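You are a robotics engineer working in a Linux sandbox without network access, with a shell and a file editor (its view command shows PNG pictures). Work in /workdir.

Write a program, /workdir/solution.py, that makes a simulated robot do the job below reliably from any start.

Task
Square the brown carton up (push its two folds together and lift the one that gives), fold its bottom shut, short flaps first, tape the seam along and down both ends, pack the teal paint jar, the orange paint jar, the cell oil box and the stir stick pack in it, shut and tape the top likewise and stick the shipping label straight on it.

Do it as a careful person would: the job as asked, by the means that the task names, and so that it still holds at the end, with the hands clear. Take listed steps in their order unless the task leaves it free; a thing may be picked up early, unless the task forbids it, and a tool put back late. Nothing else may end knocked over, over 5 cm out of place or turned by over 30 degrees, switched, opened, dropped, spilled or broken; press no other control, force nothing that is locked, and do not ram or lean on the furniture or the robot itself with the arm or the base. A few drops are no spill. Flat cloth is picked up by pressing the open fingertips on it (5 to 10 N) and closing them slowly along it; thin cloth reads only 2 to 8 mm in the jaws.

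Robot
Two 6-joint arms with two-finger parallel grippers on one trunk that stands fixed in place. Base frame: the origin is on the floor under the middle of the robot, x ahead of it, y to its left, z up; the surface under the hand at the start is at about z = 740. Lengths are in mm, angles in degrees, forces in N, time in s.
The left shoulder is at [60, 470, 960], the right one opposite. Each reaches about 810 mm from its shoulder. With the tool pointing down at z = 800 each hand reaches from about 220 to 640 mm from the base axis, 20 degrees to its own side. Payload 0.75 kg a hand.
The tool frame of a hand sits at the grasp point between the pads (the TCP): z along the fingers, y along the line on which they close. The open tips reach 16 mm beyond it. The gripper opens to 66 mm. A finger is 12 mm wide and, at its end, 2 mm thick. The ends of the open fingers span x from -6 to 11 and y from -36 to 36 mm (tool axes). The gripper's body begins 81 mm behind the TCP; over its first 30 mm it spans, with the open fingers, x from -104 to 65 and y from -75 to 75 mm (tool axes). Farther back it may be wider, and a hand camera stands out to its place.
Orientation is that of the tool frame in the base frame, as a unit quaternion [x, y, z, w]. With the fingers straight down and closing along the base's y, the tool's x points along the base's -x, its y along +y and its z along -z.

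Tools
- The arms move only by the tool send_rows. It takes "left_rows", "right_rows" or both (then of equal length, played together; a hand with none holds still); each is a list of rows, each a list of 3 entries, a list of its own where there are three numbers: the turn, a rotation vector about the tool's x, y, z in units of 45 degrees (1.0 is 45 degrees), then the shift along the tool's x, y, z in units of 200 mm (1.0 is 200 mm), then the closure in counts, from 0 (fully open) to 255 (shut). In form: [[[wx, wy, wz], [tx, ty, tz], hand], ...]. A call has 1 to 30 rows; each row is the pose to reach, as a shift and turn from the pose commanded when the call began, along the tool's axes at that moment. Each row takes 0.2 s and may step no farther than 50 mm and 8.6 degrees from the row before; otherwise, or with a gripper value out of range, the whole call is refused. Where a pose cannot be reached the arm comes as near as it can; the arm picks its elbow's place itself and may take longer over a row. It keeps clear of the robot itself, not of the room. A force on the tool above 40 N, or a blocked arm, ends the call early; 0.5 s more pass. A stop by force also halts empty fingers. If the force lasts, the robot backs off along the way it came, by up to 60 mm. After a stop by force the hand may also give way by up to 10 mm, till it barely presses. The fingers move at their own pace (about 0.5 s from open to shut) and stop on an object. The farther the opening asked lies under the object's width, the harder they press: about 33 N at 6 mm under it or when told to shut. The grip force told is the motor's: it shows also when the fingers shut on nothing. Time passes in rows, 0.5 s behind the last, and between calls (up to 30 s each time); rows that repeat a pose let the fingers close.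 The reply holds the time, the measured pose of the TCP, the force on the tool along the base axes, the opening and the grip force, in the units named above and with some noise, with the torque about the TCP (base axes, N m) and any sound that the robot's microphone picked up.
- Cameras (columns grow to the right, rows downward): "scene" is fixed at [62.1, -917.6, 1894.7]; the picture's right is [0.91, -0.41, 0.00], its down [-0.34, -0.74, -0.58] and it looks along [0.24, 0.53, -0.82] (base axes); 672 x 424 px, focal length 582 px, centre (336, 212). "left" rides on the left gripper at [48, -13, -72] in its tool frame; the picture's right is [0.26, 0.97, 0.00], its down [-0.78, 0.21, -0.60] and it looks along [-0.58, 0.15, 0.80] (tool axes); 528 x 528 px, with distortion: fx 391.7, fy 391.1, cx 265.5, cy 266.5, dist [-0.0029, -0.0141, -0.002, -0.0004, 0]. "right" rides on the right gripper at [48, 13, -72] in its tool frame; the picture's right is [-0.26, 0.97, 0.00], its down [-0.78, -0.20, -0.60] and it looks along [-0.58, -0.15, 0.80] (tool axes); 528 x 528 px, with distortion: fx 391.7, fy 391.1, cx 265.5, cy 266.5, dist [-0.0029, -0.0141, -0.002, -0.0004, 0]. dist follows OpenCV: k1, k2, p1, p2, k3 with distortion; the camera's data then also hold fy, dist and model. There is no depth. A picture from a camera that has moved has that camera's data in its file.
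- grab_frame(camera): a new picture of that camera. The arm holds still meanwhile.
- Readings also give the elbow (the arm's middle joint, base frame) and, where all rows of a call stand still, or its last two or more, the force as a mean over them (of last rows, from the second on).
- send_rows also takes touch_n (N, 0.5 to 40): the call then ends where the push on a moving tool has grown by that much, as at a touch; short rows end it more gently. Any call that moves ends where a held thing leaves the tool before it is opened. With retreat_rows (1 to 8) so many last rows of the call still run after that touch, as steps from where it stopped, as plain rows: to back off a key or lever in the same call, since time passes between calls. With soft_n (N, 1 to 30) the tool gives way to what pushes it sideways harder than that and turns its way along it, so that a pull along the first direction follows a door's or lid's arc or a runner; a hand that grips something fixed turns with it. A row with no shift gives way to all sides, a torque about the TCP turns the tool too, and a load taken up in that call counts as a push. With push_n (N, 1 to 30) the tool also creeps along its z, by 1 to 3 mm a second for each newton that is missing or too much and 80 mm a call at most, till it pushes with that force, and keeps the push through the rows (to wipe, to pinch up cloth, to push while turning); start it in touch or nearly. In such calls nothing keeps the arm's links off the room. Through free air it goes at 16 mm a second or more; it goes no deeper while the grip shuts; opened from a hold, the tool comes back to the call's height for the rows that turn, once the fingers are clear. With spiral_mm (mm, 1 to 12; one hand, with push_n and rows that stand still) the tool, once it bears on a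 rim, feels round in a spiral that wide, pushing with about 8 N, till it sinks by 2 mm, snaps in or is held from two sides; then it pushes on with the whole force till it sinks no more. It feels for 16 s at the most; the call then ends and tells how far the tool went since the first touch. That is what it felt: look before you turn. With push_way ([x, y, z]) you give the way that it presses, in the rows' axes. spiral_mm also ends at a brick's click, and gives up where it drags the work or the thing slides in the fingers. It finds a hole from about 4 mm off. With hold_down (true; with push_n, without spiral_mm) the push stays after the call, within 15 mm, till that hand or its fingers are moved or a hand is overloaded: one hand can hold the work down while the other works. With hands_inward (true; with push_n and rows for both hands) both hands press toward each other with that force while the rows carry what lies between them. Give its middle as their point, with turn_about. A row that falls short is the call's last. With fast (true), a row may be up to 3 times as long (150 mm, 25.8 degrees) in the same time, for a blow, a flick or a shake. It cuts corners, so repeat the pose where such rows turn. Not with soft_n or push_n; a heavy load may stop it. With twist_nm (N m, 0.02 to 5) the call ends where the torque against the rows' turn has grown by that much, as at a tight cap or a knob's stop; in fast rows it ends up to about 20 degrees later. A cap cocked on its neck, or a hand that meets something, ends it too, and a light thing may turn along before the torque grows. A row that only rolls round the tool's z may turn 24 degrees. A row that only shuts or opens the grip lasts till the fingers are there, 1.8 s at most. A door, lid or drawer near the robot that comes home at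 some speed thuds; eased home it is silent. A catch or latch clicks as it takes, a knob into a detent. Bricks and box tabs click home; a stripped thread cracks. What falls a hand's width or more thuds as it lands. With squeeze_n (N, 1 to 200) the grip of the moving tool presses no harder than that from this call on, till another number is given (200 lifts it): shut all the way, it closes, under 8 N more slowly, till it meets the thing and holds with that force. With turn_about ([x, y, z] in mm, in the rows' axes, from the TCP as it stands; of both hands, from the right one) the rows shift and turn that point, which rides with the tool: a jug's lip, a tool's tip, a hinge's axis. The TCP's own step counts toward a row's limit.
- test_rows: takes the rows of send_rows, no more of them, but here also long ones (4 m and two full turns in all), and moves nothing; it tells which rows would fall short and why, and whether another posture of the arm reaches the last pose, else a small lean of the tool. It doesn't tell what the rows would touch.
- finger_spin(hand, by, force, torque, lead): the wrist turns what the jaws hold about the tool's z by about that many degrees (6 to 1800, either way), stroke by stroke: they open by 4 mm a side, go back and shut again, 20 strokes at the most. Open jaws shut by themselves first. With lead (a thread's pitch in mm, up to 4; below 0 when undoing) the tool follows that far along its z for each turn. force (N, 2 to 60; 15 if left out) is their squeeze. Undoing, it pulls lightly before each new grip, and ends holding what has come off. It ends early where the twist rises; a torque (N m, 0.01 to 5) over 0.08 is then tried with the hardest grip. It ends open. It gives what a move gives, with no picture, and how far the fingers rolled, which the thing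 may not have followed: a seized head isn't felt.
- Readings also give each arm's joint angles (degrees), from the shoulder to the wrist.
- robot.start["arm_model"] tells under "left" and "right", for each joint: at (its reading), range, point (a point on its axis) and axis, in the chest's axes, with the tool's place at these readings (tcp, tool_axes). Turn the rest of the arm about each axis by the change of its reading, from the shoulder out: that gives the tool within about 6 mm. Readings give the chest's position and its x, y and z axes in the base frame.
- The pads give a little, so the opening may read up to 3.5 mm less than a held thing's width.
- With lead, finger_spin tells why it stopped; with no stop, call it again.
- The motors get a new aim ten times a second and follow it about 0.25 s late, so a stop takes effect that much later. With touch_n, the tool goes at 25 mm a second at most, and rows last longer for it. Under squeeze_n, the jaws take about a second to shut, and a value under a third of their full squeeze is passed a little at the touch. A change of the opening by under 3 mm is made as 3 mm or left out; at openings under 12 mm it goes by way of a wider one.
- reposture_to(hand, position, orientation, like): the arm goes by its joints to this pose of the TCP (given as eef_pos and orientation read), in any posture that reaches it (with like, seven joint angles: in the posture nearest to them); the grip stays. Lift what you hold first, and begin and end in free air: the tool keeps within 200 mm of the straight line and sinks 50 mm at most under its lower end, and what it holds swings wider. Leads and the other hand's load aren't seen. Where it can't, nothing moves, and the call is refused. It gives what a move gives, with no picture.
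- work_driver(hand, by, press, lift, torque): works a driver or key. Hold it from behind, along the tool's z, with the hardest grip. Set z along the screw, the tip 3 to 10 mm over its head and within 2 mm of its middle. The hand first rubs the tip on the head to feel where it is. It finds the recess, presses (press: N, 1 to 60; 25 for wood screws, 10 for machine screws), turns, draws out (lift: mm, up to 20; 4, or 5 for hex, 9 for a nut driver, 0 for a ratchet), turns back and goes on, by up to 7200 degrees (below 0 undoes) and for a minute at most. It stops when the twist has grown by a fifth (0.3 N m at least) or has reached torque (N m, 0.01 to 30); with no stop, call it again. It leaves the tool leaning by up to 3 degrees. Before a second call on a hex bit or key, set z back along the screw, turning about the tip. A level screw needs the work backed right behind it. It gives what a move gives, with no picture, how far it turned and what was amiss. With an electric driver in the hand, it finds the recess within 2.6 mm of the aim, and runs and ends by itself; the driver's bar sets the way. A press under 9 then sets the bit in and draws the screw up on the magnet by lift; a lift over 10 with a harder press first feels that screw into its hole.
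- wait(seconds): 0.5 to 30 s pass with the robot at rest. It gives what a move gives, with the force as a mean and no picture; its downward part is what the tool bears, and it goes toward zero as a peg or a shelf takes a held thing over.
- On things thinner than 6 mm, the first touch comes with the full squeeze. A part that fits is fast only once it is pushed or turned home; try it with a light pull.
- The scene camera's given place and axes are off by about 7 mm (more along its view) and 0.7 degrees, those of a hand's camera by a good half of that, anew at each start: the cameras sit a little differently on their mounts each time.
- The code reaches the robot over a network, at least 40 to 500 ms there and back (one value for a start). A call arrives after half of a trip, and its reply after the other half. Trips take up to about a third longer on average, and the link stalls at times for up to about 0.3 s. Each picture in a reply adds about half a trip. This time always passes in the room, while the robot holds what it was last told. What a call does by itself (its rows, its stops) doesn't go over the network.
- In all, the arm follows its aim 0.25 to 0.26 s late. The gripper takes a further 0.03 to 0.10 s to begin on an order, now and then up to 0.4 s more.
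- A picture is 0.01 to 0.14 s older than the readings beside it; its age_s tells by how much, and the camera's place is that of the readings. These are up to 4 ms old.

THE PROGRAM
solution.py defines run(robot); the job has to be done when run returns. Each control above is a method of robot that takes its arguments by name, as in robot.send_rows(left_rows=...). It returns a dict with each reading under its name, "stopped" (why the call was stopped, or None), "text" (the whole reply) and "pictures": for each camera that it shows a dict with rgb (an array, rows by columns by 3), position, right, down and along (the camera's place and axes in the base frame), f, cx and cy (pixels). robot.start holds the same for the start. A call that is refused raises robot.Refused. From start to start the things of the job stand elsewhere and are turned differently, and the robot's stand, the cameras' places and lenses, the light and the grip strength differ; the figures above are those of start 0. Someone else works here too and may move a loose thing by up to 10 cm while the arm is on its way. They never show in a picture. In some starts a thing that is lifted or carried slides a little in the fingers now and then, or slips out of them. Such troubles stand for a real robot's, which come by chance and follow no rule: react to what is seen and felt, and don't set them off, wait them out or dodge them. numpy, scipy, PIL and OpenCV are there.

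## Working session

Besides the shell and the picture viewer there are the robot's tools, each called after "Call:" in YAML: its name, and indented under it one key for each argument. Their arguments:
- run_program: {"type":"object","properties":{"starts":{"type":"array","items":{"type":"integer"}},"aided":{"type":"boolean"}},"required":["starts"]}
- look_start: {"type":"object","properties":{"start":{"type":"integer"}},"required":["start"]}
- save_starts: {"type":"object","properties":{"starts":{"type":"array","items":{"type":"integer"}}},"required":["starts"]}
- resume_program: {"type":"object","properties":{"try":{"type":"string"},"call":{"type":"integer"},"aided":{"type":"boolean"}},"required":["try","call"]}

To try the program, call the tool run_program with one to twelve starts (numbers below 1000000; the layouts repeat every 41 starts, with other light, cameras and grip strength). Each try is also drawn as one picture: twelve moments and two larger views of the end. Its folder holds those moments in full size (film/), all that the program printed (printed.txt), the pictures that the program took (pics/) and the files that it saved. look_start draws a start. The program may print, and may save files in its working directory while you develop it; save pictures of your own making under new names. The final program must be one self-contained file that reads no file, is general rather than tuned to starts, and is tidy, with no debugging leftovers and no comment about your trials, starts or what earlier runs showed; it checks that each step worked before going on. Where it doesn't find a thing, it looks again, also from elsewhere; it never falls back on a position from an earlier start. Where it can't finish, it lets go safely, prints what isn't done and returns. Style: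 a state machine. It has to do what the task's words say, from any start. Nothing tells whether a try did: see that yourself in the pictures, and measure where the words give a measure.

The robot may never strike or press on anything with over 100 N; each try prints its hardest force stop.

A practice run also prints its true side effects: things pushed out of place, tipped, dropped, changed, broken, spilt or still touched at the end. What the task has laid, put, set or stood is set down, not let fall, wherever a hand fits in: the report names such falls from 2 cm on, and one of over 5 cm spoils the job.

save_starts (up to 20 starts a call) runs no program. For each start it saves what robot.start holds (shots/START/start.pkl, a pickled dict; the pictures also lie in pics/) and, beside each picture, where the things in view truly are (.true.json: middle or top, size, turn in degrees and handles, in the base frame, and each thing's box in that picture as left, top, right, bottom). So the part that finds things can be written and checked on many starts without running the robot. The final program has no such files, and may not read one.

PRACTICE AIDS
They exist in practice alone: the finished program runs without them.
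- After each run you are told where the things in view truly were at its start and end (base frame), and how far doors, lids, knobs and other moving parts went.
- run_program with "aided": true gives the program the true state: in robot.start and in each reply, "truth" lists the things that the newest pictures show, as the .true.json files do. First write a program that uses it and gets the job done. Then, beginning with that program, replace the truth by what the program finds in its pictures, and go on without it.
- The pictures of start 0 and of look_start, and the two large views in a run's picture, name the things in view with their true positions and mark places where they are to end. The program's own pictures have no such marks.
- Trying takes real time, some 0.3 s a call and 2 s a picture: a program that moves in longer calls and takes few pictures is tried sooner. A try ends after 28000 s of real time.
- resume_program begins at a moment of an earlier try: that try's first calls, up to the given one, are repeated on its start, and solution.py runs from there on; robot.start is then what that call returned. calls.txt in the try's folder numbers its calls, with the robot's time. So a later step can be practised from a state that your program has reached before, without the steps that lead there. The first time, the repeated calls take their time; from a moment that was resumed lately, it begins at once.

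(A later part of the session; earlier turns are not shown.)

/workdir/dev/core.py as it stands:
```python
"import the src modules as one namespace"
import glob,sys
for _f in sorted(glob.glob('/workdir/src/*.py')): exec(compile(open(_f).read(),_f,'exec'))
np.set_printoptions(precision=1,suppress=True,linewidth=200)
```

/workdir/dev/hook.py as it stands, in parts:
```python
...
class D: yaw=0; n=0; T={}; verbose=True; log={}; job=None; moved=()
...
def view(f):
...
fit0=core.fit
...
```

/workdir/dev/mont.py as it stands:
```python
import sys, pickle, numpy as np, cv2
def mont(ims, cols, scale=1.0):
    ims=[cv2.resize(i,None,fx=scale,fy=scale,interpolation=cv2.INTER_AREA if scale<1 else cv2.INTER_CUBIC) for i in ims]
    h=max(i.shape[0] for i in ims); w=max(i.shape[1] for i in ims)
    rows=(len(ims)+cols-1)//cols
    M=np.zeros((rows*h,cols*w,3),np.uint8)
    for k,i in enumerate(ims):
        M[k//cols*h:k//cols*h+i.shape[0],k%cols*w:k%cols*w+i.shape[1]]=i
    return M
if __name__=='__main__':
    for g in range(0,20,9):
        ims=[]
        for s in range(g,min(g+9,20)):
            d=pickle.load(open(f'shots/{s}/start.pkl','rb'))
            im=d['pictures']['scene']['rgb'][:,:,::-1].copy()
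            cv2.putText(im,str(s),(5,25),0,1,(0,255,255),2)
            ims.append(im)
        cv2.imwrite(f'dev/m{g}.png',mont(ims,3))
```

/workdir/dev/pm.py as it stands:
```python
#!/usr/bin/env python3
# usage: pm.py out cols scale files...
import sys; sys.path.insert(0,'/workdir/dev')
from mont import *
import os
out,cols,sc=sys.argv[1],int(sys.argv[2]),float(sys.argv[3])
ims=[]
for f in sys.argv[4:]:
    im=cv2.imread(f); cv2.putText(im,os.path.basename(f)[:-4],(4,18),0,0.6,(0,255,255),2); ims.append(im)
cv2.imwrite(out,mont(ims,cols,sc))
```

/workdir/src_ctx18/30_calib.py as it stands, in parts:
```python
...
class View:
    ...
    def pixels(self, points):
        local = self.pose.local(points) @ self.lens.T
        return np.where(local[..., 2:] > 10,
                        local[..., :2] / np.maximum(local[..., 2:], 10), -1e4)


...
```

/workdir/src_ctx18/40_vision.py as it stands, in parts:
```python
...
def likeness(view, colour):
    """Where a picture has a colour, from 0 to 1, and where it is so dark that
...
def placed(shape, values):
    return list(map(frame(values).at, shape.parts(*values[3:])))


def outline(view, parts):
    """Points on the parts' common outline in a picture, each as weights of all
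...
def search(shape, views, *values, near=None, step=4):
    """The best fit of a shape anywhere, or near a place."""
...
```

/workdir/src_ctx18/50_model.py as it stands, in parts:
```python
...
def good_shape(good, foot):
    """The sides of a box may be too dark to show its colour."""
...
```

```bash
cd /workdir && cat src/76_pack.py
```

```text
# ---------------------------------------------------------------- packing

def roll_over(job):
    """Carry the carton to its stand between the fingertips of both hands, which
    press on its end walls, and roll it over there."""
    place_box(job, spot_for(job), 40, 10)
    rig, left, right, box = job.rig, job.left, job.right, job.box
    place = stand_for(job, ON_BOTTOM, job.turn_y)
    depth, gap, seam = 69, 44, place.seam
    steep, flat = 64, 11        # in between, the tips' corners do not grip
    start = box.at(0, 0, -depth)
    low, high, end = (vec(*place.centre[:2], z)
                      for z in (start[2], TABLE + 155, TABLE + depth))

    def hand(arm, twist, centre, seam, dip, roll=0, out=0):
        az = seam if arm is right else seam + 180
        middle = centre - (HALF_LONG - 1 + out) * heading(az)
        level = tips_at(middle, aim(az, 0, twist + arm.side * roll))
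        return level.turned(aim(az, dip) @ aim(az, 0).T,
                            middle + (gap / 2 + 1) * UP)

    def course(sense):
        return ([(start + up * UP, box.seam, steep, 0, 16) for up in (70, 0)]
                + [(start + up * UP, box.seam, steep) for up in (0, 14)]
                + [((start + low) / 2 + 14 * UP, (box.seam + seam) / 2, steep),
                   (low + 10 * UP, seam, 55), (low, seam, 45), (low, seam, flat)]
                + [(high, seam, 0, sense * roll) for roll in (0, 60, 120, 180)]
                + [(end + up * UP, seam, flat, 180) for up in (12, -2)])

    def easiest(arm, sense):
        return max([(margin, twist) for twist in (90, -90)
                    for margin, _ in branches(arm, [
                        hand(arm, twist, *key) for key in course(sense)])],
                   default=(-1, 90))

    rated = {sense: [easiest(arm, sense) for arm in rig.arms]
             for sense in (1, -1)}
    sense = max(rated, key=lambda sense: min(rated[sense]))
    keys = course(sense)

    def both(*keys):
        return [[hand(arm, twist, *key) for key in keys]
                for arm, (_, twist) in zip(rig.arms, rated[sense])]

    def squeeze(key, force=10, mm=12):
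        inward = force * heading(key[1])
        rig.move(*both(key), relax=False, push={left: -inward, right: inward},
                 mm=mm, deg=5)
        require(norm(left.pose.p - right.pose.p)
                > norm(left.target.p - right.target.p) - 13,
                "the carton slipped from between the hands")

    left.grip = right.grip = closure(gap)
    for arm, poses in zip(rig.arms, both(*keys)):
        job.enter(arm, poses)
    job.confirm_box(left, right)
    rig.move(*both(keys[1]), mm=20)
    rig.settle(left, right)
    squeeze(keys[2], force=3, mm=5)
    for key in keys[2:-2]:
        squeeze(key)
    job.flaps = ALL_UP
    job.stands(place)
    for key in keys[-2:]:
        squeeze(key)
    rig.move(*both((end, seam, flat, 180, 8)), mm=5)
    rig.move(*both((end + 40 * UP, seam, 20, 180, 14),
                   (end + 130 * UP, seam, 25, 180, 35)))


def turn_over(job):
    if job.box.top == ON_FLAPS:
        roll_over(job)
    require(max(job.find_box()) < 20, "the carton does not stand open")


def holding(good, foot, axes):
    """The pose with the fingertips well below the top of a good."""
    depth = min(20, good.size[2] - 10)
    middle = foot + (good.size[2] - depth / 2) * UP
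    return tips_at(middle - depth / 2 * axes[:, 2] / axes[2, 2], axes)


def sides(good, thing):
    """The azimuths in which the fingers can point to take a good."""
    if good.round:
        return range(5, 360, 30)
    return azimuth(thing.R[:, 0]) + vec(0, 180)


def footing(job, good):
    """The height of what a good stands on."""
    place = frame(job.seen[BOARD.name]).local(frame(job.seen[good.name]).p)
    return BOARD_TOP if np.abs(place).max() < 100 else 0


def find_good(job, good):
    shape = good_shape(good, footing(job, good))
    return frame(job.find_again(shape, job.left, distance=300))


def pick(job, arm, good, ways):
    """Take a good. ways(its pose) gives the options, each a list of poses from
    above the grasp on; the chosen one is returned."""
    rig, foot = job.rig, footing(job, good)
    shape = good_shape(good, foot)
    thing = frame(job.find_again(shape, arm, distance=300), foot)
    arm.grip = closure(good.size[1] + 18)
    poses, above = job.enter(arm, *ways(thing))[1:], arm.goal
    rig.reach(arm, poses[0].raised(45), mm=20)
    seen = frame(job.confirm(shape, arm, within=8), foot)
    poses[0] = poses[0].shifted(seen.p - thing.p)
    require(rig.track(**{arm.name: [poses[0].raised(up) for up in (28, 14, 0)]},
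                      limit=20), f"the fingers met the {good.name}")
    job.grasp(arm, above, squeeze_n=14)
    check_grip(arm, good.name, good.size[1])
    arm.carry(1, outline=[(x * good.size[0], 0, 45) for x in (-.5, .5)])
    return poses


def bring(job, arm, good, way, mm=20):
    job.rig.go(arm, way, mm=mm)
    check_grip(arm, good.name, good.size[1])


def release(job, arm, good, place):
    rig = job.rig
    bring(job, arm, good, place.raised(22), mm=12)
    rig.settle(arm)
    rig.track(**{arm.name: [place.raised(10)]})
    rig.go(arm, place, mm=5, relax=False)
    arm.carry()
    del job.taken[arm]
    rig.grip(arm, closure(good.size[1] + 9), squeeze_n=200)
    rig.go(arm, place.raised(30), mm=10, relax=False)


def crowding(job, good, box):
    """How much room the hand lacks between a good and the carton."""
    return max(0, RELAY - (frame(job.seen[good.name]).p - box.centre) @ box.along)


def pass_on(job, good):
    """The left hand sets a good down beside the carton."""
    left, box = job.left, job.box
    relay = box.at(RELAY, 0, TABLE - box.top)

    def ways(thing):
        require(crowding(job, good, box) < 20,
                f"the {good.name} is too close to the carton")
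        return [[grasp.raised(90), grasp, grasp.raised(55), put.raised(63), put]
                for dip in (80, 70, 90, 60) for roll in (0, 180)
                for az in sides(good, thing)
                for grasp in [holding(good, thing.p, aim(az, dip, roll))]
                for put in [holding(good, relay, box.aim(-90, dip, roll))]]

    poses = pick(job, left, good, ways)
    bring(job, left, good, poses[1], mm=12)
    bring(job, left, good, poses[2])
    release(job, left, good, poses[3])
    job.seen[good.name] = vec(*relay[:2], box.seam - 90)
    job.rig.go(left, poses[3].shifted(40 * box.along + 110 * UP))
    job.park(left)


def stow(job, good):
    """The right hand puts a good from beside the carton into it."""
    right, box = job.right, job.box
    s, n, height = good.place
    facing, high = -90 * np.sign(n), 246 - good.size[2]
    put = holding(good, box.at(s, n, TABLE + height - box.top),
                  rot_z(box.seam + facing) @ rot_y(FITTING_DIP - good.dip)
                  @ rot_x(max(0, s / 3.5)) @ aim(0, good.dip))
    over = put.shifted((high - height) * UP - (s * box.along + n * box.across) / 3)

    def ways(thing):
        az = min(sides(good, thing),
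                 key=lambda az: abs(wrap(az - box.seam + 90)))
        grasp = holding(good, thing.p + good.ahead * heading(az), aim(az, good.dip))
        lifted = Pose(grasp.p + high * UP, aim(az, FITTING_DIP))
        between = Pose((lifted.p + over.p) / 2, box.aim(facing / 2 - 45, FITTING_DIP))
        return [[lifted, grasp, lifted, between, over, put.raised(75), put]]

    poses = pick(job, right, good, ways)
    bring(job, right, good, poses[0].raised(20), mm=8)
    bring(job, right, good, poses[1:4])
    job.packed.add(good)
    bring(job, right, good, poses[4], mm=14)
    release(job, right, good, put)
    job.rig.go(right, over)


def stands_out(view, places, colour):
    """Whether a colour shows at some places, more vivid than their ground."""
    rgb = sample(view.rgb, view.pixels(places)) / view.grey
    hue, saturation, value = cv2.split(
        cv2.cvtColor(rgb.astype(np.float32), cv2.COLOR_RGB2HSV))
    chroma = saturation * value
    ground, peak = np.percentile(
        chroma * (np.abs(wrap(hue - colour[0])) < 25), (50, 96))
    return peak - ground > .8 * np.median(chroma)


def shows_in_box(job, good):
    """Look down into the open carton for a good."""
    right, box = job.right, job.box
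    right.grip = OPEN
    job.enter(right, *[[Pose(box.at(-20, -10, 170), box.aim(-75, dip))]
                       for dip in (108, 100)])
    floor = box.at(*np.mgrid[-88:89:4, -60:61:4][..., None], -70)
    return stands_out(job.rig.look(right), floor, good.colour)


def pack(job, good):
    if good not in job.packed:
        find_good(job, good)
        stand = stand_for(job, ON_BOTTOM)
        x, y, top = stand.at(-crowding(job, good, stand), 0, 0)
        place_box(job, Box(x, y, stand.seam, top), 18, 12)
        pass_on(job, good)
        stow(job, good)
    if not shows_in_box(job, good):
        job.packed.remove(good)
        raise Trouble(f"the {good.name} is not in the carton")
```

```bash
cd /workdir && sed -n '/== pack cell oil/,$p' runs/149_start270/log.txt | grep -vE '^#' | cut -c1-170 | head -24; ls runs/149_start270/L6[01]*.png | sed 's/.*\///' | tr '\n' ' '; python dev/pm.py dev/a.png 4 .7 $(ls runs/149_start270/L6[01]*.png | head -8)
```

```text
== pack cell oil @569
  loc #573 cell o q84 [402 80 167] d[-1 1 -1] 
  loc #578 carton q85 [361 -219 95 1 2 2] d[0 -1 0] W89 B:94,-,-,90 T:0,0,0,1
  loc #581 cell o q81 [402 80 167] d[0 1 -1] 
  con #584 cell o q93 [402 79 168] d[-1 0 0] 
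  loc #601 cell o q91 [344 -11 6] d[-1 0 1] 
  con #605 cell o q4
! TROUBLE 605 pack cell oil: the cell oil box seems to have moved ['76:223', '76:186', '76:113', '65:114']
    [('cell', '[159 -36]', 740.0, 0, 99)] W89 T:0,0,0,1
== pack cell oil @610
  loc #619 cell o q0,0,0,0,0,0,0,0,0
! TROUBLE 619 pack cell oil: the cell oil box is not to be seen ['76:218', '76:101', '65:102', '65:96']
    [('oran', '[-12 -27]', 742.0, 12, -99), ('cell', '[159 -36]', 740.0, 0, 99)] W89 T:0,0,0,1
== pack cell oil @621
  loc #630 cell o q0,0,0,0,0,0,0,0,0
! TROUBLE 630 pack cell oil: the cell oil box is not to be seen ['76:218', '76:101', '65:102', '65:96']
    [('oran', '[-12 -27]', 742.0, 12, -99), ('cell', '[159 -36]', 740.0, 0, 99)] W89 T:0,0,0,1
== pack cell oil @632
  loc #641 cell o q0,0,0,0,0,0,0,0
! TROUBLE 641 pack cell oil: the cell oil box is not to be seen ['76:218', '76:101', '65:102', '65:96']
    [('oran', '[-12 -27]', 742.0, 12, -99), ('cell', '[159 -36]', 740.0, 0, 99)] W89 T:0,0,0,1
== pack cell oil @643
  loc #652 cell o q0,0,0,0,0,0,0,0,0
! TROUBLE 652 pack cell oil: the cell oil box is not to be seen ['76:218', '76:101', '65:102', '65:96']
L600_right.png L601_scene.png L605_right.png L612_left.png L613_scene.png L615_left.png L617_left.png L619_scene.png 
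```

View /workdir/dev/a.png

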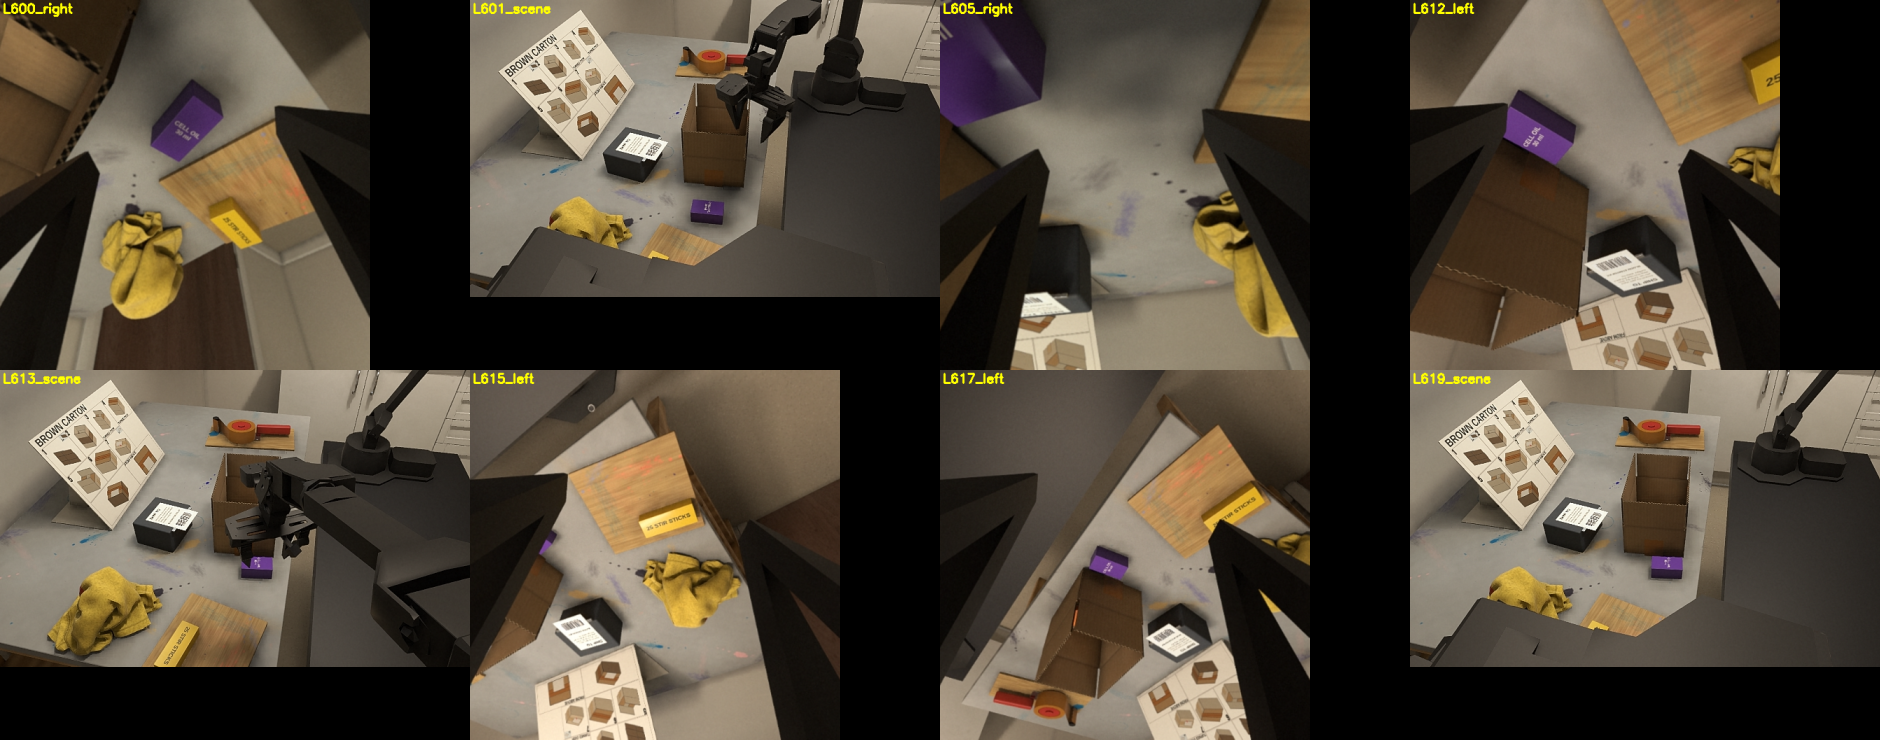

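```bash
cd /workdir && cat src/40_vision.py; grep -n "def good_shape" -B14 -A14 src/50_model.py
```

```text
# ---------------------------------------------------------------- seeing

# A colour is a hue, its tolerance, and the least saturation.
BROWN, TAPE, RED = (33, 14, .27), (32, 12, .58), (2, 12, .4)
TEAL, ORANGE = (204, 22, .38), (22, 11, .55)
PURPLE, YELLOW = (268, 30, .2), (53, 11, .35)
WHITE = None
OVEREXPOSED = 245

# parts(*values) gives the corners of convex parts, about the thing's middle on
# the table. It is found at x, y, yaw and these values, and looks the same when
# it is turned by its period. parts may take so many more values, which depend
# on the light and start from 0. Its play is how far x, y and yaw may be off.
Shape = namedtuple("Shape", "name colour period parts more play",
                   defaults=[0, (60, 60, 25)])
Fit = namedtuple("Fit", "quality values")


def grid(height, step):
    """Points over the part of the table that matters."""
    x, y = np.mgrid[160:780:step, -900:500:step]
    return np.stack([x, y, np.full(x.shape, TABLE + height)], -1)


def sample(image, pixels, outside=0):
    where = np.clip(pixels, -9, 9999).astype(np.float32)
    return cv2.remap(image, where.reshape(len(where), -1, 2), None,
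                     cv2.INTER_LINEAR, borderValue=outside
                     ).reshape(pixels.shape[:-1] + image.shape[2:])


def table_shown(view):
    """The colours that a picture has where the table is."""
    return sample(view.rgb, view.pixels(grid(0, 12)[12:39, 15:92])).reshape(-1, 3)


def table_colour(views):
    """The colour in which a camera shows the grey table."""
    colours = np.vstack([table_shown(view) for view in views]).astype(float)
    colours = colours[colours.min(1) > .5 * np.percentile(colours.min(1), 97)]
    blueness = colours[:, 2] / colours[:, 0]
    return np.median(colours[blueness >= np.percentile(blueness, 40)], axis=0)


@lru_cache(64)
def likeness(view, colour):
    """Where a picture has a colour, from 0 to 1, and where it is so dark that
    it may show the robot."""
    rgb = np.minimum(view.rgb / view.grey, OVEREXPOSED / view.grey.max())
    hue, saturation, value = cv2.split(cv2.cvtColor(
        cv2.GaussianBlur(rgb.astype(np.float32), (0, 0), .9), cv2.COLOR_RGB2HSV))
    if colour is WHITE:
        like = np.clip(1.1 * value * (1 - saturation) - .55, 0, 1)
        return (cv2.morphologyEx(like, cv2.MORPH_CLOSE, np.ones((7, 7))),
                (value < .15).astype(np.float32))
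    like = (np.clip(.5 + (colour[1] - np.abs(wrap(hue - colour[0]))) / 6, 0, 1)
            * np.clip(.5 + (saturation - colour[2]) / .18, 0, 1)
            * np.clip(value * saturation / .04 - 1.5, 0, 1))
    return like, ((value < .42) & (like < .5)).astype(np.float32)


def frame(values, height=0):
    """The axes of a thing at x, y and yaw, so high above the table."""
    return Pose(vec(*values[:2], TABLE + height), rot_z(values[2]))


def placed(shape, values):
    return list(map(frame(values).at, shape.parts(*values[3:])))


def outline(view, parts):
    """Points on the parts' common outline in a picture, each as weights of all
    their corners, and the outward normals there."""
    corners = view.pixels(np.vstack(parts))
    size = view.rgb.shape[1::-1]
    basis = np.eye(len(corners))
    weights, normals, hulls = [], [], []
    for own in np.split(np.arange(len(corners)),
                        np.cumsum([len(part) for part in parts])[:-1]):
        ring = own[cv2.convexHull(corners[own].astype(np.float32),
                                  returnPoints=False).ravel()]
        sides = corners[np.roll(ring, -1)] - corners[ring]
        lengths = norm(sides, axis=1) + 1e-9
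        outward = sides[:, ::-1] * (1, -1) / lengths[:, None]
        side, share = np.divmod(np.interp(
            np.arange(2, min(lengths.sum(), 6000), 5),
            np.r_[0, lengths.cumsum()], np.arange(len(ring) + 1)), 1)
        side = side.astype(int)
        weights.append(basis[ring[side]] * (1 - share[:, None])
                       + basis[np.roll(ring, -1)[side]] * share[:, None])
        normals.append(outward[side])
        hulls.append((outward, (outward * corners[ring]).sum(1)))
    weights, normals = np.vstack(weights), np.vstack(normals)
    beside = weights @ corners + 4 * normals
    keep = ((beside > 4) & (beside + 5 < size)).all(1) & (corners.min() > -1e4)
    for outward, offsets in hulls:
        keep &= (beside @ outward.T > offsets).any(1)
    return weights[keep], normals[keep]


def edges(view, shape, values, reach):
    """For the points of a shape's outline that are not hidden: how far out its
    colour ends within reach (NaN if not), in mm; that distance's rates of
    change with the values; and the pixels per mm."""
    parts = placed(shape, values)
    weights, normals = outline(view, parts)
    if not len(weights):
        return np.zeros((0, len(values) + 2))
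    points = weights @ np.vstack(parts)
    pixels = view.pixels(points)
    zoom = view.lens[0, 0] / view.pose.local(points)[:, 2]
    rates = np.transpose([
        ((view.pixels(weights @ np.vstack(placed(shape, values + step)))
          - pixels) * normals).sum(1) / zoom / .1
        for step in .1 * np.eye(len(values))])
    far = int(min(reach * zoom.max(), 90)) + 2
    like, dark = (sample(image, pixels[:, None] + normals[:, None]
                         * np.arange(-far - 4, far + 5)[:, None], outside)
                  for image, outside in zip(likeness(view, shape.colour), (0, 1)))
    fall = (like[:, 2:-6] - like[:, 6:-2]) * (dark[:, 8:] < .5)
    offsets = np.arange(-far, far + 1) / zoom[:, None]
    rated = fall * (fall > .3) * (1 - (offsets / (reach + 2 / zoom[:, None])) ** 2)
    near = np.abs(np.arange(2 * far + 1) - rated.argmax(1)[:, None]) <= 3
    mass = np.maximum(fall, 0) ** 2 * near + 1e-12
    found = np.where(rated.max(1) > 0, (mass * offsets).sum(1) / mass.sum(1),
                     np.nan)
    return np.c_[found, rates, zoom][dark[:, [far, far + 8]].max(1) < .5]


def fit(shape, guess, views, reach=30, doubt=2.5):
    """Fit a shape's outline to pictures. The quality is the share of the
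    outline that then lies on an edge; 0 if its place stays in more doubt."""
    values = start = vec(*guess, *[0] * shape.more)
    prior = vec(*shape.play, *[5] * (len(values) - 3)) ** -2
    for span in np.geomspace(reach, 3, 7):
        table = np.vstack([edges(view, shape, values, span) for view in views])
        seen = table[~np.isnan(table[:, 0])]
        found, rates, zoom = seen[:, 0], seen[:, 1:-1], seen[:, -1]
        step = np.zeros(len(values))
        for scale in (span, span / 2, span / 3):
            weight = .3 / (1 + zoom ** -2) / (
                1 + ((found - rates @ step) / scale) ** 2) ** 2
            normal = rates.T * weight @ rates + np.diag(prior)
            step = np.linalg.solve(normal, rates.T * weight @ found
                                   - prior * (values - start))
        values = values + step
    sure = np.linalg.inv(normal).diagonal()[:2].max() < doubt ** 2
    return Fit(sure * np.sum(np.abs(found - rates @ step) < 2 + 1 / zoom)
               / (len(table) + 8), values[:len(guess)])


def best_of(fits):
    return max(fits, key=lambda found: found.quality)


def from_above(views, colour, places):
    """How much the pictures agree that places have a colour."""
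    total, count = np.zeros((2,) + places.shape[:-1], np.float32)
    for view in views:
        like, dark = likeness(view, colour)
        pixels = view.pixels(places)
        total += sample(like, pixels)
        count += 1 - sample(dark, pixels, 1)
    return total / np.maximum(count, 1)


def search(shape, views, *values, near=None, step=4):
    """The best fit of a shape anywhere, or near a place."""
    height = np.vstack(shape.parts(*values))[:, 2].max()
    places = grid(height, step)
    plan = from_above(views, shape.colour, places)
    half = int(norm(np.vstack(shape.parts(*values))[:, :2], axis=1).max()
               / step) + 5
    yaws, scores = np.arange(0, shape.period, 8), []
    for yaw in yaws:
        mask = np.zeros((2 * half + 1,) * 2, np.float32)
        for part in placed(shape, (0, 0, yaw, *values)):
            cv2.fillConvexPoly(mask, cv2.convexHull(
                np.rint(part[:, 1::-1] / step + half).astype(np.int32)), 1)
        rim = cv2.dilate(mask, np.ones((9, 9))) - mask
        scores.append(cv2.filter2D(plan, -1, mask / mask.sum() - rim / rim.sum(),
                                   borderType=cv2.BORDER_CONSTANT))
    if near is not None:
        scores = (np.array(scores) * (norm(places[..., :2] - near[:2], axis=-1) < 150)
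                  - .2 * (abs(wrap(yaws - near[2], shape.period)) > 45)[:, None, None])
    best = np.max(scores, 0)
    fits = []
    for _ in range(5):
        cell = np.unravel_index(best.argmax(), best.shape)
        guess = *places[cell][:2], yaws[np.argmax(scores, 0)[cell]], *values
        if best[cell] > .15:
            found = fit(shape, guess, views, max(20, height / 5))
            fits.append((found.quality + best[cell], found))
        best[norm(places - places[cell], axis=-1) < 40] = 0
    return max(fits, key=lambda entry: entry[0], default=(0, Fit(0, None)))[1]


def table_edge(views):
    """The x at which the table begins: it is brighter than the floor."""
    places = grid(0, 3)[12:62, 100:350]
    light = np.max([sample((view.rgb / view.grey).max(2), view.pixels(places))
                    for view in views], 0)
    rise = np.median(light[3:] - light[:-3], axis=1)
    return places[rise.argmax() + 2, 0, 0]


def slits(views, flat, along):
    """How dark a line across the flat carton's flaps is, so far along it."""
    s, w = np.meshgrid(along + np.arange(-8, 9), np.r_[-120:-60:4, 60:120:4])
    points = frame(flat, 10).at(np.stack([s, w, 0 * s], -1))
    light = np.array([sample(view.rgb[:, :, 0], view.pixels(points))
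                      for view in views], float)
    beside = light[:, :, [0, -1]].min(2)
    return np.mean((beside > 60) * (beside - light.min(2)) / (beside + 1), 1).max()

52-    Good("stir stick pack", YELLOW, (105, 40, 26), False, 40, 86, (41, 50, 37)))
53-FITTING_DIP = 68
54-
55-
56-def cuboid(length, width, low, high):
57-    return np.array(list(product((-length / 2, length / 2),
58-                                 (-width / 2, width / 2), (low, high))))
59-
60-
61-def drum(diameter, low, high):
62-    return np.array([diameter / 2 * heading(angle) + z * UP
63-                     for angle in range(0, 360, 15) for z in (low, high)])
64-
65-
66:def good_shape(good, foot):
67-    """The sides of a box may be too dark to show its colour."""
68-    length, width, height = good.size
69-
70-    def box(shade=0):
71-        low = (height - 1) * (1 + np.tanh(shade / 4)) / 2
72-        return [cuboid(length, width, foot + low, foot + height)]
73-
74-    def jar():
75-        return [drum(50, foot, foot + 31), drum(width, foot + 31, foot + height)]
76-
77-    return (Shape(good.name, good.colour, 1, jar) if good.round
78-            else Shape(good.name, good.colour, 180, box, more=1))
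79-
80-
```

```bash
cd /workdir/dev && cat > t4.py <<'E'
from hook import *
V=[view(f'/workdir/runs/149_start270/{n}.png') for n in ('L612_left','L613_scene','L615_left','L617_left','L619_scene')]
sh=good_shape(GOODS[2],0)
for vs in (V[:2],V[2:],V[:1],V[4:]):
    print(fit0(sh,(307,-64,9),vs),fit0(sh,(307,-64,9),vs,doubt=99).quality)
    D.q=[]; print(' search',search(sh,vs),D.q)
ims=[]
for v in (V[0],V[1],V[3],V[4]):
    l,d=likeness(v,PURPLE); im=np.dstack([d*90,l*255,v.rgb[:,:,0]*.6]).astype(np.uint8); parts=placed(sh,(307,-64,9,-9)); w,_=outline(v,parts)
    for p in v.pixels(w@np.vstack(parts)): cv2.circle(im,tuple(np.rint(p*8).astype(int)),8,(255,255,255),-1,shift=3)
    ims.append(cv2.resize(im,None,fx=350/im.shape[0],fy=350/im.shape[0],interpolation=cv2.INTER_AREA)); print(v.grey)
cv2.imwrite('a.png',np.hstack(ims))
E
python t4.py
```

```text
Fit(quality=np.float64(0.0), values=array([307.7, -64.4,   8.6])) 0.8
 search Fit(quality=np.float64(0.0), values=array([307.5, -63.5,   9.6])) [np.float64(0.0), np.float64(0.0), np.float64(0.0), np.float64(0.0)]
Fit(quality=np.float64(0.0), values=array([307.4, -59.7,   9.4])) 0.85
 search Fit(quality=np.float64(0.0), values=array([307.5, -59.8,   9.4])) [np.float64(0.0), np.float64(0.0), np.float64(0.0), np.float64(0.0)]
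Fit(quality=np.float64(0.0), values=array([308.2, -66.2,   9.3])) 0.6666666666666666
 search Fit(quality=np.float64(0.0), values=array([307.1, -63.3, 184.6])) [np.float64(0.0), np.float64(0.0), np.float64(0.0)]
Fit(quality=np.float64(0.0), values=array([306.6, -53.9,   9.7])) 0.5277777777777778
 search Fit(quality=np.float64(0.0), values=array([306.5, -53.9,   9.7])) [np.float64(0.0), np.float64(0.0), np.float64(0.0), np.float64(0.0)]
[169. 157. 143.]
[150. 142. 131.]
[169. 157. 143.]
[150. 142. 131.]
```

View /workdir/dev/a.png

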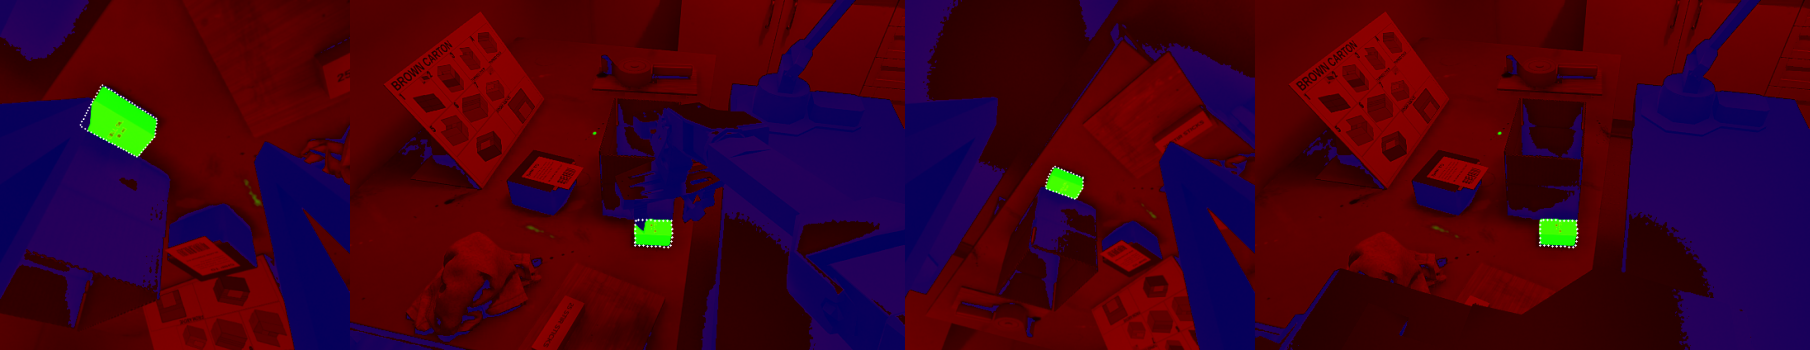

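```bash
cd /workdir && cat src/74_tape.py; sed -n '/== tape top/,/== stick/p' runs/149_start251/log.txt | grep -E 'gun|sight|TROUBLE|heard|==|^#78[5-9]' | cut -c1-170 | head -40
```

```text
# ---------------------------------------------------------------- taping

ROLL, ROLLER = vec(131, 26, 0), vec(236, -35, 0)    # from the handle's middle
HANDLE = 24
BITE = vec(40, 0, -4)
GRIP = Pose(vec(39, 0, -6), aim(0, 37, 180))    # once the gun has drooped
GUN_OUTLINE = [(x, y, z) for z in (-29, 29) for x, y in (
    (248, -35), (236, -47), (189, 25), (173, 64), (134, 80), (95, 64))]
STRIP = np.vstack([drum(24, -24, 24) + ROLLER, cuboid(1, 1, -24, 24) + (160, 20, 0)])

# The roller's way: s, h, the handle's slope, how far the gun yields in the
# grip, the lean of the surface's normal toward the left end, and the force.
READY = ((-165, 50, 90), (-165, 10, 90), (-150, -40, 93), (-136, -64, 93))
NEAR_END = ((-120, -66, 93, 1, -90, 1), (-119, -62, 93, 6.5, -90, 6),
            (-119, -44, 93, 6.5, -90, 6), (-119, -26, 93, 6.5, -90, 6),
            (-119, -10, 93, 6.5, -90, 6), (-121, -8, 92, 1, -90, 0),
            (-120, 8, 87, 1, -90, 0), (-112, 18, 80, 1, 0, 0),
            (-96, 17, 75, 1, 0, 0), (-94, 10, 74, 1, 0, 13),
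            (-79, 10, 70, 1, 0, 13), (-55, 10, 66, 2, 0, 13))
ALONG = ((-25, 10, 66, 2, 0, 13), (10, 10, 65, 2, 0, 13), (45, 10, 63, 2, 0, 13),
         (75, 10, 60, 3, 0, 12), (100, 10, 57, 3, 0, 12))
FAR_END = ((102, 15, 55, 0, 0, 0), (122, 13, 51, 0, 0, 0),
           (128, 2, 48, 0, 0, 0), (126, -12, 45, 0, 0, 0),
           (119, -13, 42, -2, 90, 1), (119, -13, 41, -5.5, 90, 6),
           (119, -30, 41, -5.5, 90, 6), (119, -46, 41, -5.5, 90, 6),
           (119, -63, 41, -5.5, 90, 6))
CUT = ((119, -64, 52, -5.5, 90, 5), (122, -64, 60, -5.5, 90, 5))
AWAY = ((148, -60, 64), (142, 45, 72), (-60, 70, 68))


def take_gun(job):
    """Lift the gun in a light grip, so that it droops until its handle bears
    against the palm, and only then hold it fast."""
    rig, right = job.rig, job.right
    gun = frame(job.find_again(GUN, right, distance=360), HANDLE_HEIGHT)
    right.grip = OPEN
    poses = job.enter(right, *[
        [bite.raised(110), bite.raised(22), bite]
        for off in (0, 5, -5, 10, -10)
        for bite in [gun.then(Pose(BITE, aim(off, 55, 180)))]], enough=5)
    job.confirm(GUN, right)
    above = right.goal
    rig.reach(right, poses[1], mm=20)
    rig.track(right=[poses[2].raised(8), poses[2]])
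    job.grasp(right, above, squeeze_n=16)
    right.carry(4.3, GRIP.local(vec(115, 10, 0)), GRIP.local(vec(*GUN_OUTLINE)))
    rig.go(right, poses[0], mm=12)
    rig.grip(right, SHUT, squeeze_n=200)
    check_grip(right, GUN.name, HANDLE)


def sight_gun(job):
    """The right hand's pose in the gun's axes, as the left camera sees it. A
    glare may hide the top of the roll."""
    def grip(tilt, x, z):
        return Pose(GRIP.p + (x, 0, z), rot_y(tilt) @ GRIP.R)

    def parts(tilt, x, z, glare=0):
        gun = job.right.pose.raised(-TABLE).then(grip(tilt, x, z).inverse())
        return [gun.at(drum(108, -24, 24) + ROLL + (glare, 0, 0)), gun.at(STRIP)]

    shape = Shape("tape", TAPE, 360, parts, more=1, play=(2, 2, .01))
    views = [job.rig.look(job.left)]
    quality, values = best_of(fit(shape, (0, 0, 0, tilt, 0, 0), views, 35, 99)
                              for tilt in (0, -5, 4))
    require(quality > .35 and abs(values[3]) < 9, "the gun sits badly in the hand")
    return grip(*values[3:])


def rolling(box, grip, s, h, slope, lag=0):
    """The hand's pose that has the roller over the seam and the handle rising
    ahead by a slope, when the gun yields in the grip by the angle lag."""
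    def axes(angle):
        down = -cos(angle) * box.along - sin(angle) * UP
        return np.c_[down, np.cross(down, box.across), -box.across]

    return Pose(box.at(s, 0, h) - axes(slope) @ (ROLLER - grip.p),
                axes(slope + lag) @ grip.R)


def roll_along(job, grip, way):
    rig, right, box = job.rig, job.right, job.box
    right.pusher = grip.local(ROLLER)
    for *key, lean, force in way:
        normal = sin(lean) * box.along + cos(lean) * UP
        rig.play(rig.plan(None, rolling(box, grip, *key), 6, 2.5),
                 push={right: -force * normal})
        require(right.lag < 25, "the gun is caught")
        rig.learn(right, .35)


def seam_holds(box):
    """The left hand's options to press both long flaps down with open jaws, and
    then to make room for the gun and press on the far one."""
    return [[tips_at(box.at(62, n, h), box.aim(180, dip)) for n, h in (
        (0, 85), (0, 55), (0, 42), (0, 30), (0, 18), (0, 9), (0, 4),
        (0, 34), (75, 39))]
        + [tips_at(box.at(15, 54, h), box.aim(115, 49, roll)) for h in (30, -1)]
        for dip in (42, 34) for roll in (-90, 90)]


def hold_beside(job, way):
    rig, left = job.rig, job.left
    rig.go(left, way[0], mm=8)
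    left.grip = SHUT
    rig.reach(left, way[1:3], mm=15)
    rig.go(left, way[3], mm=8, relax=False)
    rig.move(way[3], push={left: -15 * UP}, relax=False)


def lay_tape(job):
    """Run the gun up the right end, along the seam and down the left end."""
    rig, left, right, box = job.rig, job.left, job.right, job.box

    def poses(grip, way):
        return [rolling(box, grip, *key[:4]) for key in way]

    whole = READY + NEAR_END + ALONG + FAR_END + AWAY
    left.grip = OPEN
    hold = job.enter(left, *seam_holds(box))
    rig.settle(left)
    job.enter(right, poses(GRIP, whole))
    check_grip(right, GUN.name, HANDLE)
    grip = sight_gun(job)
    require(right.follow(right.goal, poses(grip, whole)),
            "the gun sits badly in the hand")
    job.confirm_box(left)
    rig.track(left=hold[1:7])
    rig.move(hold[6], push={left: -20 * UP}, relax=False)
    rig.reach(right, poses(grip, READY[1:]), mm=14)
    roll_along(job, grip, NEAR_END)
    hold_beside(job, hold[7:])
    roll_along(job, grip, ALONG + FAR_END)
    rig.heard.clear()
    for key in CUT:
        if "snap" not in "".join(rig.heard):
            roll_along(job, grip, [key])
    rig.go(right, poses(grip, AWAY), mm=15)
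    rig.go(left, left.target.backed(70))


def shows_tape(view, box, s, h):
    """Tape is redder than the card on both sides of it."""
    red, green, _ = sample(view.rgb, view.pixels(np.array([
        [box.at(s, middle + n, h) for n in range(-9, 10, 2)]
        for middle in (0, -50, 50)]))).mean(1).T + 1
    return red[0] / green[0] > 1.045 * max(red[1:] / green[1:])


def check_tape(job):
    job.find_box()
    box = job.box
    for arm, end in ((job.left, LEFT), (job.right, RIGHT)):
        view = job.watch(arm, box.at(end * HALF_LONG, 0, 0), 280,
                         *azimuth(-end * box.along) - vec(0, 20, 40))
        require(all(shows_tape(view, box, end * s, 0) for s in range(5, 96, 15)),
                "the tape does not cover the seam")
        require(all(shows_tape(view, box, end * HALF_LONG, h) for h in (-14, -36)),
                "the tape does not reach down both ends")


def tape(job):
    """Tape the seam along and down both ends."""
    place_box(job, spot_for(job), 25, 6)
    take_gun(job)
    lay_tape(job)
    job.put_back(job.right)
    check_tape(job)
    job.flaps = ALL_DOWN


== tape top @754
   sight 778 q70,71,70 tilt 2.0 [3 0 -1] roller [-161 -14 52] true  roller[-163 -11 53] e90 turn[-1.3  0.8] bite
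#785 l [308 -77 861] e[1 -1 5] F[0 -2 11] g66 W89 B:-,89,-,- T:90,93,78,78
#786 l [308 -77 853] e[1 -1 3] F[-1 4 11] g66 W89 B:-,89,-,- T:90,93,87,87
#787 l [308 -75 851] e[1 0 0] F[-1 2 25] g66 W89 B:-,89,-,- T:93,93,90,90
    heard 788 rip, thud
#788 r [537 -231 1011] e[30 -18 48] F[16 -3 34] g25 W89 B:-,89,-,- T:93,93,90,90
! TROUBLE 791 tape top: stopped in row 2 (right hand): the force on the tool passed its limit at 40 N (the readings are from after the stop); the commanded pose is now th
    heard 795 snap
== tape top @805
! TROUBLE 824 tape top: stopped in row 8 (right hand): the held thing left the tool; the commanded pose is now the measured one ['74:165', '74:47', '20:121', '20:117']
== tape top @828
   sight 853 q68,72,65 tilt 1.8 [3 0 -2] roller [-160 -16 51] true  roller[-160 -13 52] e90 turn[-1.5  0.1] bite
    heard 866 rip
    heard 867 snap, rip
    heard 868 rip
    heard 869 rip
    heard 874 rip
    heard 875 rip
    heard 876 rip
   gun 876  roller[-62 -5 8] e64 turn[-1.7  2.6] bite[42 4 -12] F[-3 -4 5] g21.9 W89 B:-,89,-,- T:94,94,90,90
    heard 882 rip
    heard 883 rip
    heard 884 rip
    heard 885 rip
    heard 886 rip
    heard 892 rip
    heard 893 rip
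    heard 894 rip
    heard 895 snap, rip
   gun 895  roller[124 -1 -65] e41 turn[-1.6 -5.5] bite[41 1 -12] F[6 -1 0] g23.0 W89 B:-,89,-,- T:94,94,90,90
    heard 896 rip, snap
== stick label @915
```

```bash
cd /workdir && sed -n '/== bring carton/,/== square/p' runs/149_start239/log.txt | grep -E 'loc|==|^#18[3-9]' | cut -c1-150; grep -E '^#8(3[6-9]|4[0-2]) ' runs/149_start320/log.txt | cut -c1-100
```

```text
== bring carton @161
  loc #168 flat c q92 [396 -389 -100] d[1 -1 1] 
  loc #181 flat c q92 [369 -311 -99] d[1 -1 1] 
#183 r [369 -310 852] e[0 2 0] F[-6 -3 1] g0 W2
#184 r [368 -312 767] e[-1 0 3] F[2 1 4] g0 W2
#185 r [364 -314 754] e[-5 -3 2] F[-4 -1 25] g0 W2
#186 r [364 -314 754] e[-5 -2 2] F[-10 -8 28] g0 W2
#189 r [365 -294 754] e[0 0 0] F[0 0 0] g0 W2
== bring carton @194
  loc #199 flat c q91 [369 -291 -104] d[0 -1 0] 
  loc #212 flat c q94 [383 -335 -105] d[1 -1 1] 
  loc #225 flat c q94 [385 -313 -105] d[1 0 0] 
  loc #238 flat c q93 [356 -293 -104] d[2 -1 1] 
  loc #251 flat c q92 [352 -220 -91] d[0 -1 0] 
== square up @249
#836 r [164 47 932] e[-5 2 1] F[-6 4 0] g23 W88 B:-,89,-,- T:95,94,90,90
#837 r [186 30 952] e[-8 3 3] F[-6 15 -5] g23 W88 B:-,89,-,- T:95,94,90,90
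#838 r [371 -112 1096] e[-1 1 -4] F[4 9 -2] g23 W88 B:-,89,-,- T:95,94,90,90
#839 l [373 -15 897] e[-1 1 -1] F[8 -8 -4] g0 W88 B:-,89,-,- T:95,94,90,90
#842 r [521 -415 1073] e[0 1 0] F[-1 1 -4] g0 W88 B:-,89,-,- T:95,94,90,90
```

```bash
cd /workdir && sed -n '/== tape top/,/== stick/p' runs/149_start251/log.txt | grep -E 'loc|con|^#(77[5-9]|78[0-4]|79[0-6])' | cut -c1-130 | head -24; python dev/pm.py dev/a.png 4 .7 $(ls runs/149_start251/L{77[89],780,80[6-9],81[0-1],91[0-9]}_*.png 2>/dev/null | head -12)
```

```text
  loc #761 carton q75,66 [356 -114 142 -1 50 51]  W89 B:-,89,-,- T:90,93,53,48
  loc #764 tape g q92 [337 -783 360] d[2 -1 0] 
  con #766 tape g q70 [337 -781 359] d[2 1 -1] 
#775 l [307 -75 931] e[0 1 0] F[0 -1 3] g66 W89 B:-,89,-,- T:90,93,53,48
#777 r [522 -228 1080] e[0 -2 -1] F[1 1 -10] g22 W89 B:-,89,-,- T:90,93,53,48
  con #780 carton q84 [350 -113 143 -1 48 53]  
#781 l [307 -75 900] e[0 1 -1] F[1 -1 3] g66 W89 B:-,89,-,- T:90,93,53,48
#782 l [306 -75 890] e[0 0 2] F[-1 -1 5] g66 W89 B:-,89,-,- T:90,93,53,50
#783 l [307 -77 879] e[0 -1 2] F[-1 -2 5] g66 W89 B:-,89,-,- T:90,93,58,58
#784 l [307 -78 869] e[0 -2 5] F[0 -1 7] g66 W89 B:-,89,-,- T:90,93,68,68
#791 r [533 -230 1005] e[0 0 0] F[1 0 -3] g23 W89 B:-,89,-,- T:90,93,80,81
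#792 l [309 -78 858] e[0 -1 5] F[1 -4 2] g66 W89 B:-,89,-,- T:90,93,80,81
#793 r [512 -253 1034] e[-1 0 -4] F[10 3 -5] g22 W89 B:-,89,-,- T:90,93,80,81
#794 r [512 -254 1083] e[0 0 -4] F[2 1 -10] g22 W89 B:-,89,-,- T:90,93,80,81
#796 r [390 -780 872] e[3 3 2] F[0 -1 1] g23 W89 B:-,89,-,- T:90,93,80,81
  loc #810 carton q77,70 [355 -114 142 -1 53 51]  W89 B:-,89,-,- T:90,93,53,52
  loc #813 tape g q0,91,91,91,91,0 [419 -784 361] d[2 -1 1] 
  con #815 tape g q73 [419 -783 360] d[2 0 0] 
  loc #833 carton q76,69 [355 -114 142 -1 54 52]  W89 B:-,89,-,- T:90,93,53,52
  loc #836 tape g q92 [411 -807 366] d[2 -1 1] 
  con #838 tape g q68 [410 -806 365] d[1 1 0] 
  con #855 carton q86 [349 -112 143 -1 53 53]  
  loc #912 carton q66,73 [353 -108 143 -1 87 87]  W89 T:94,94,90,90
```

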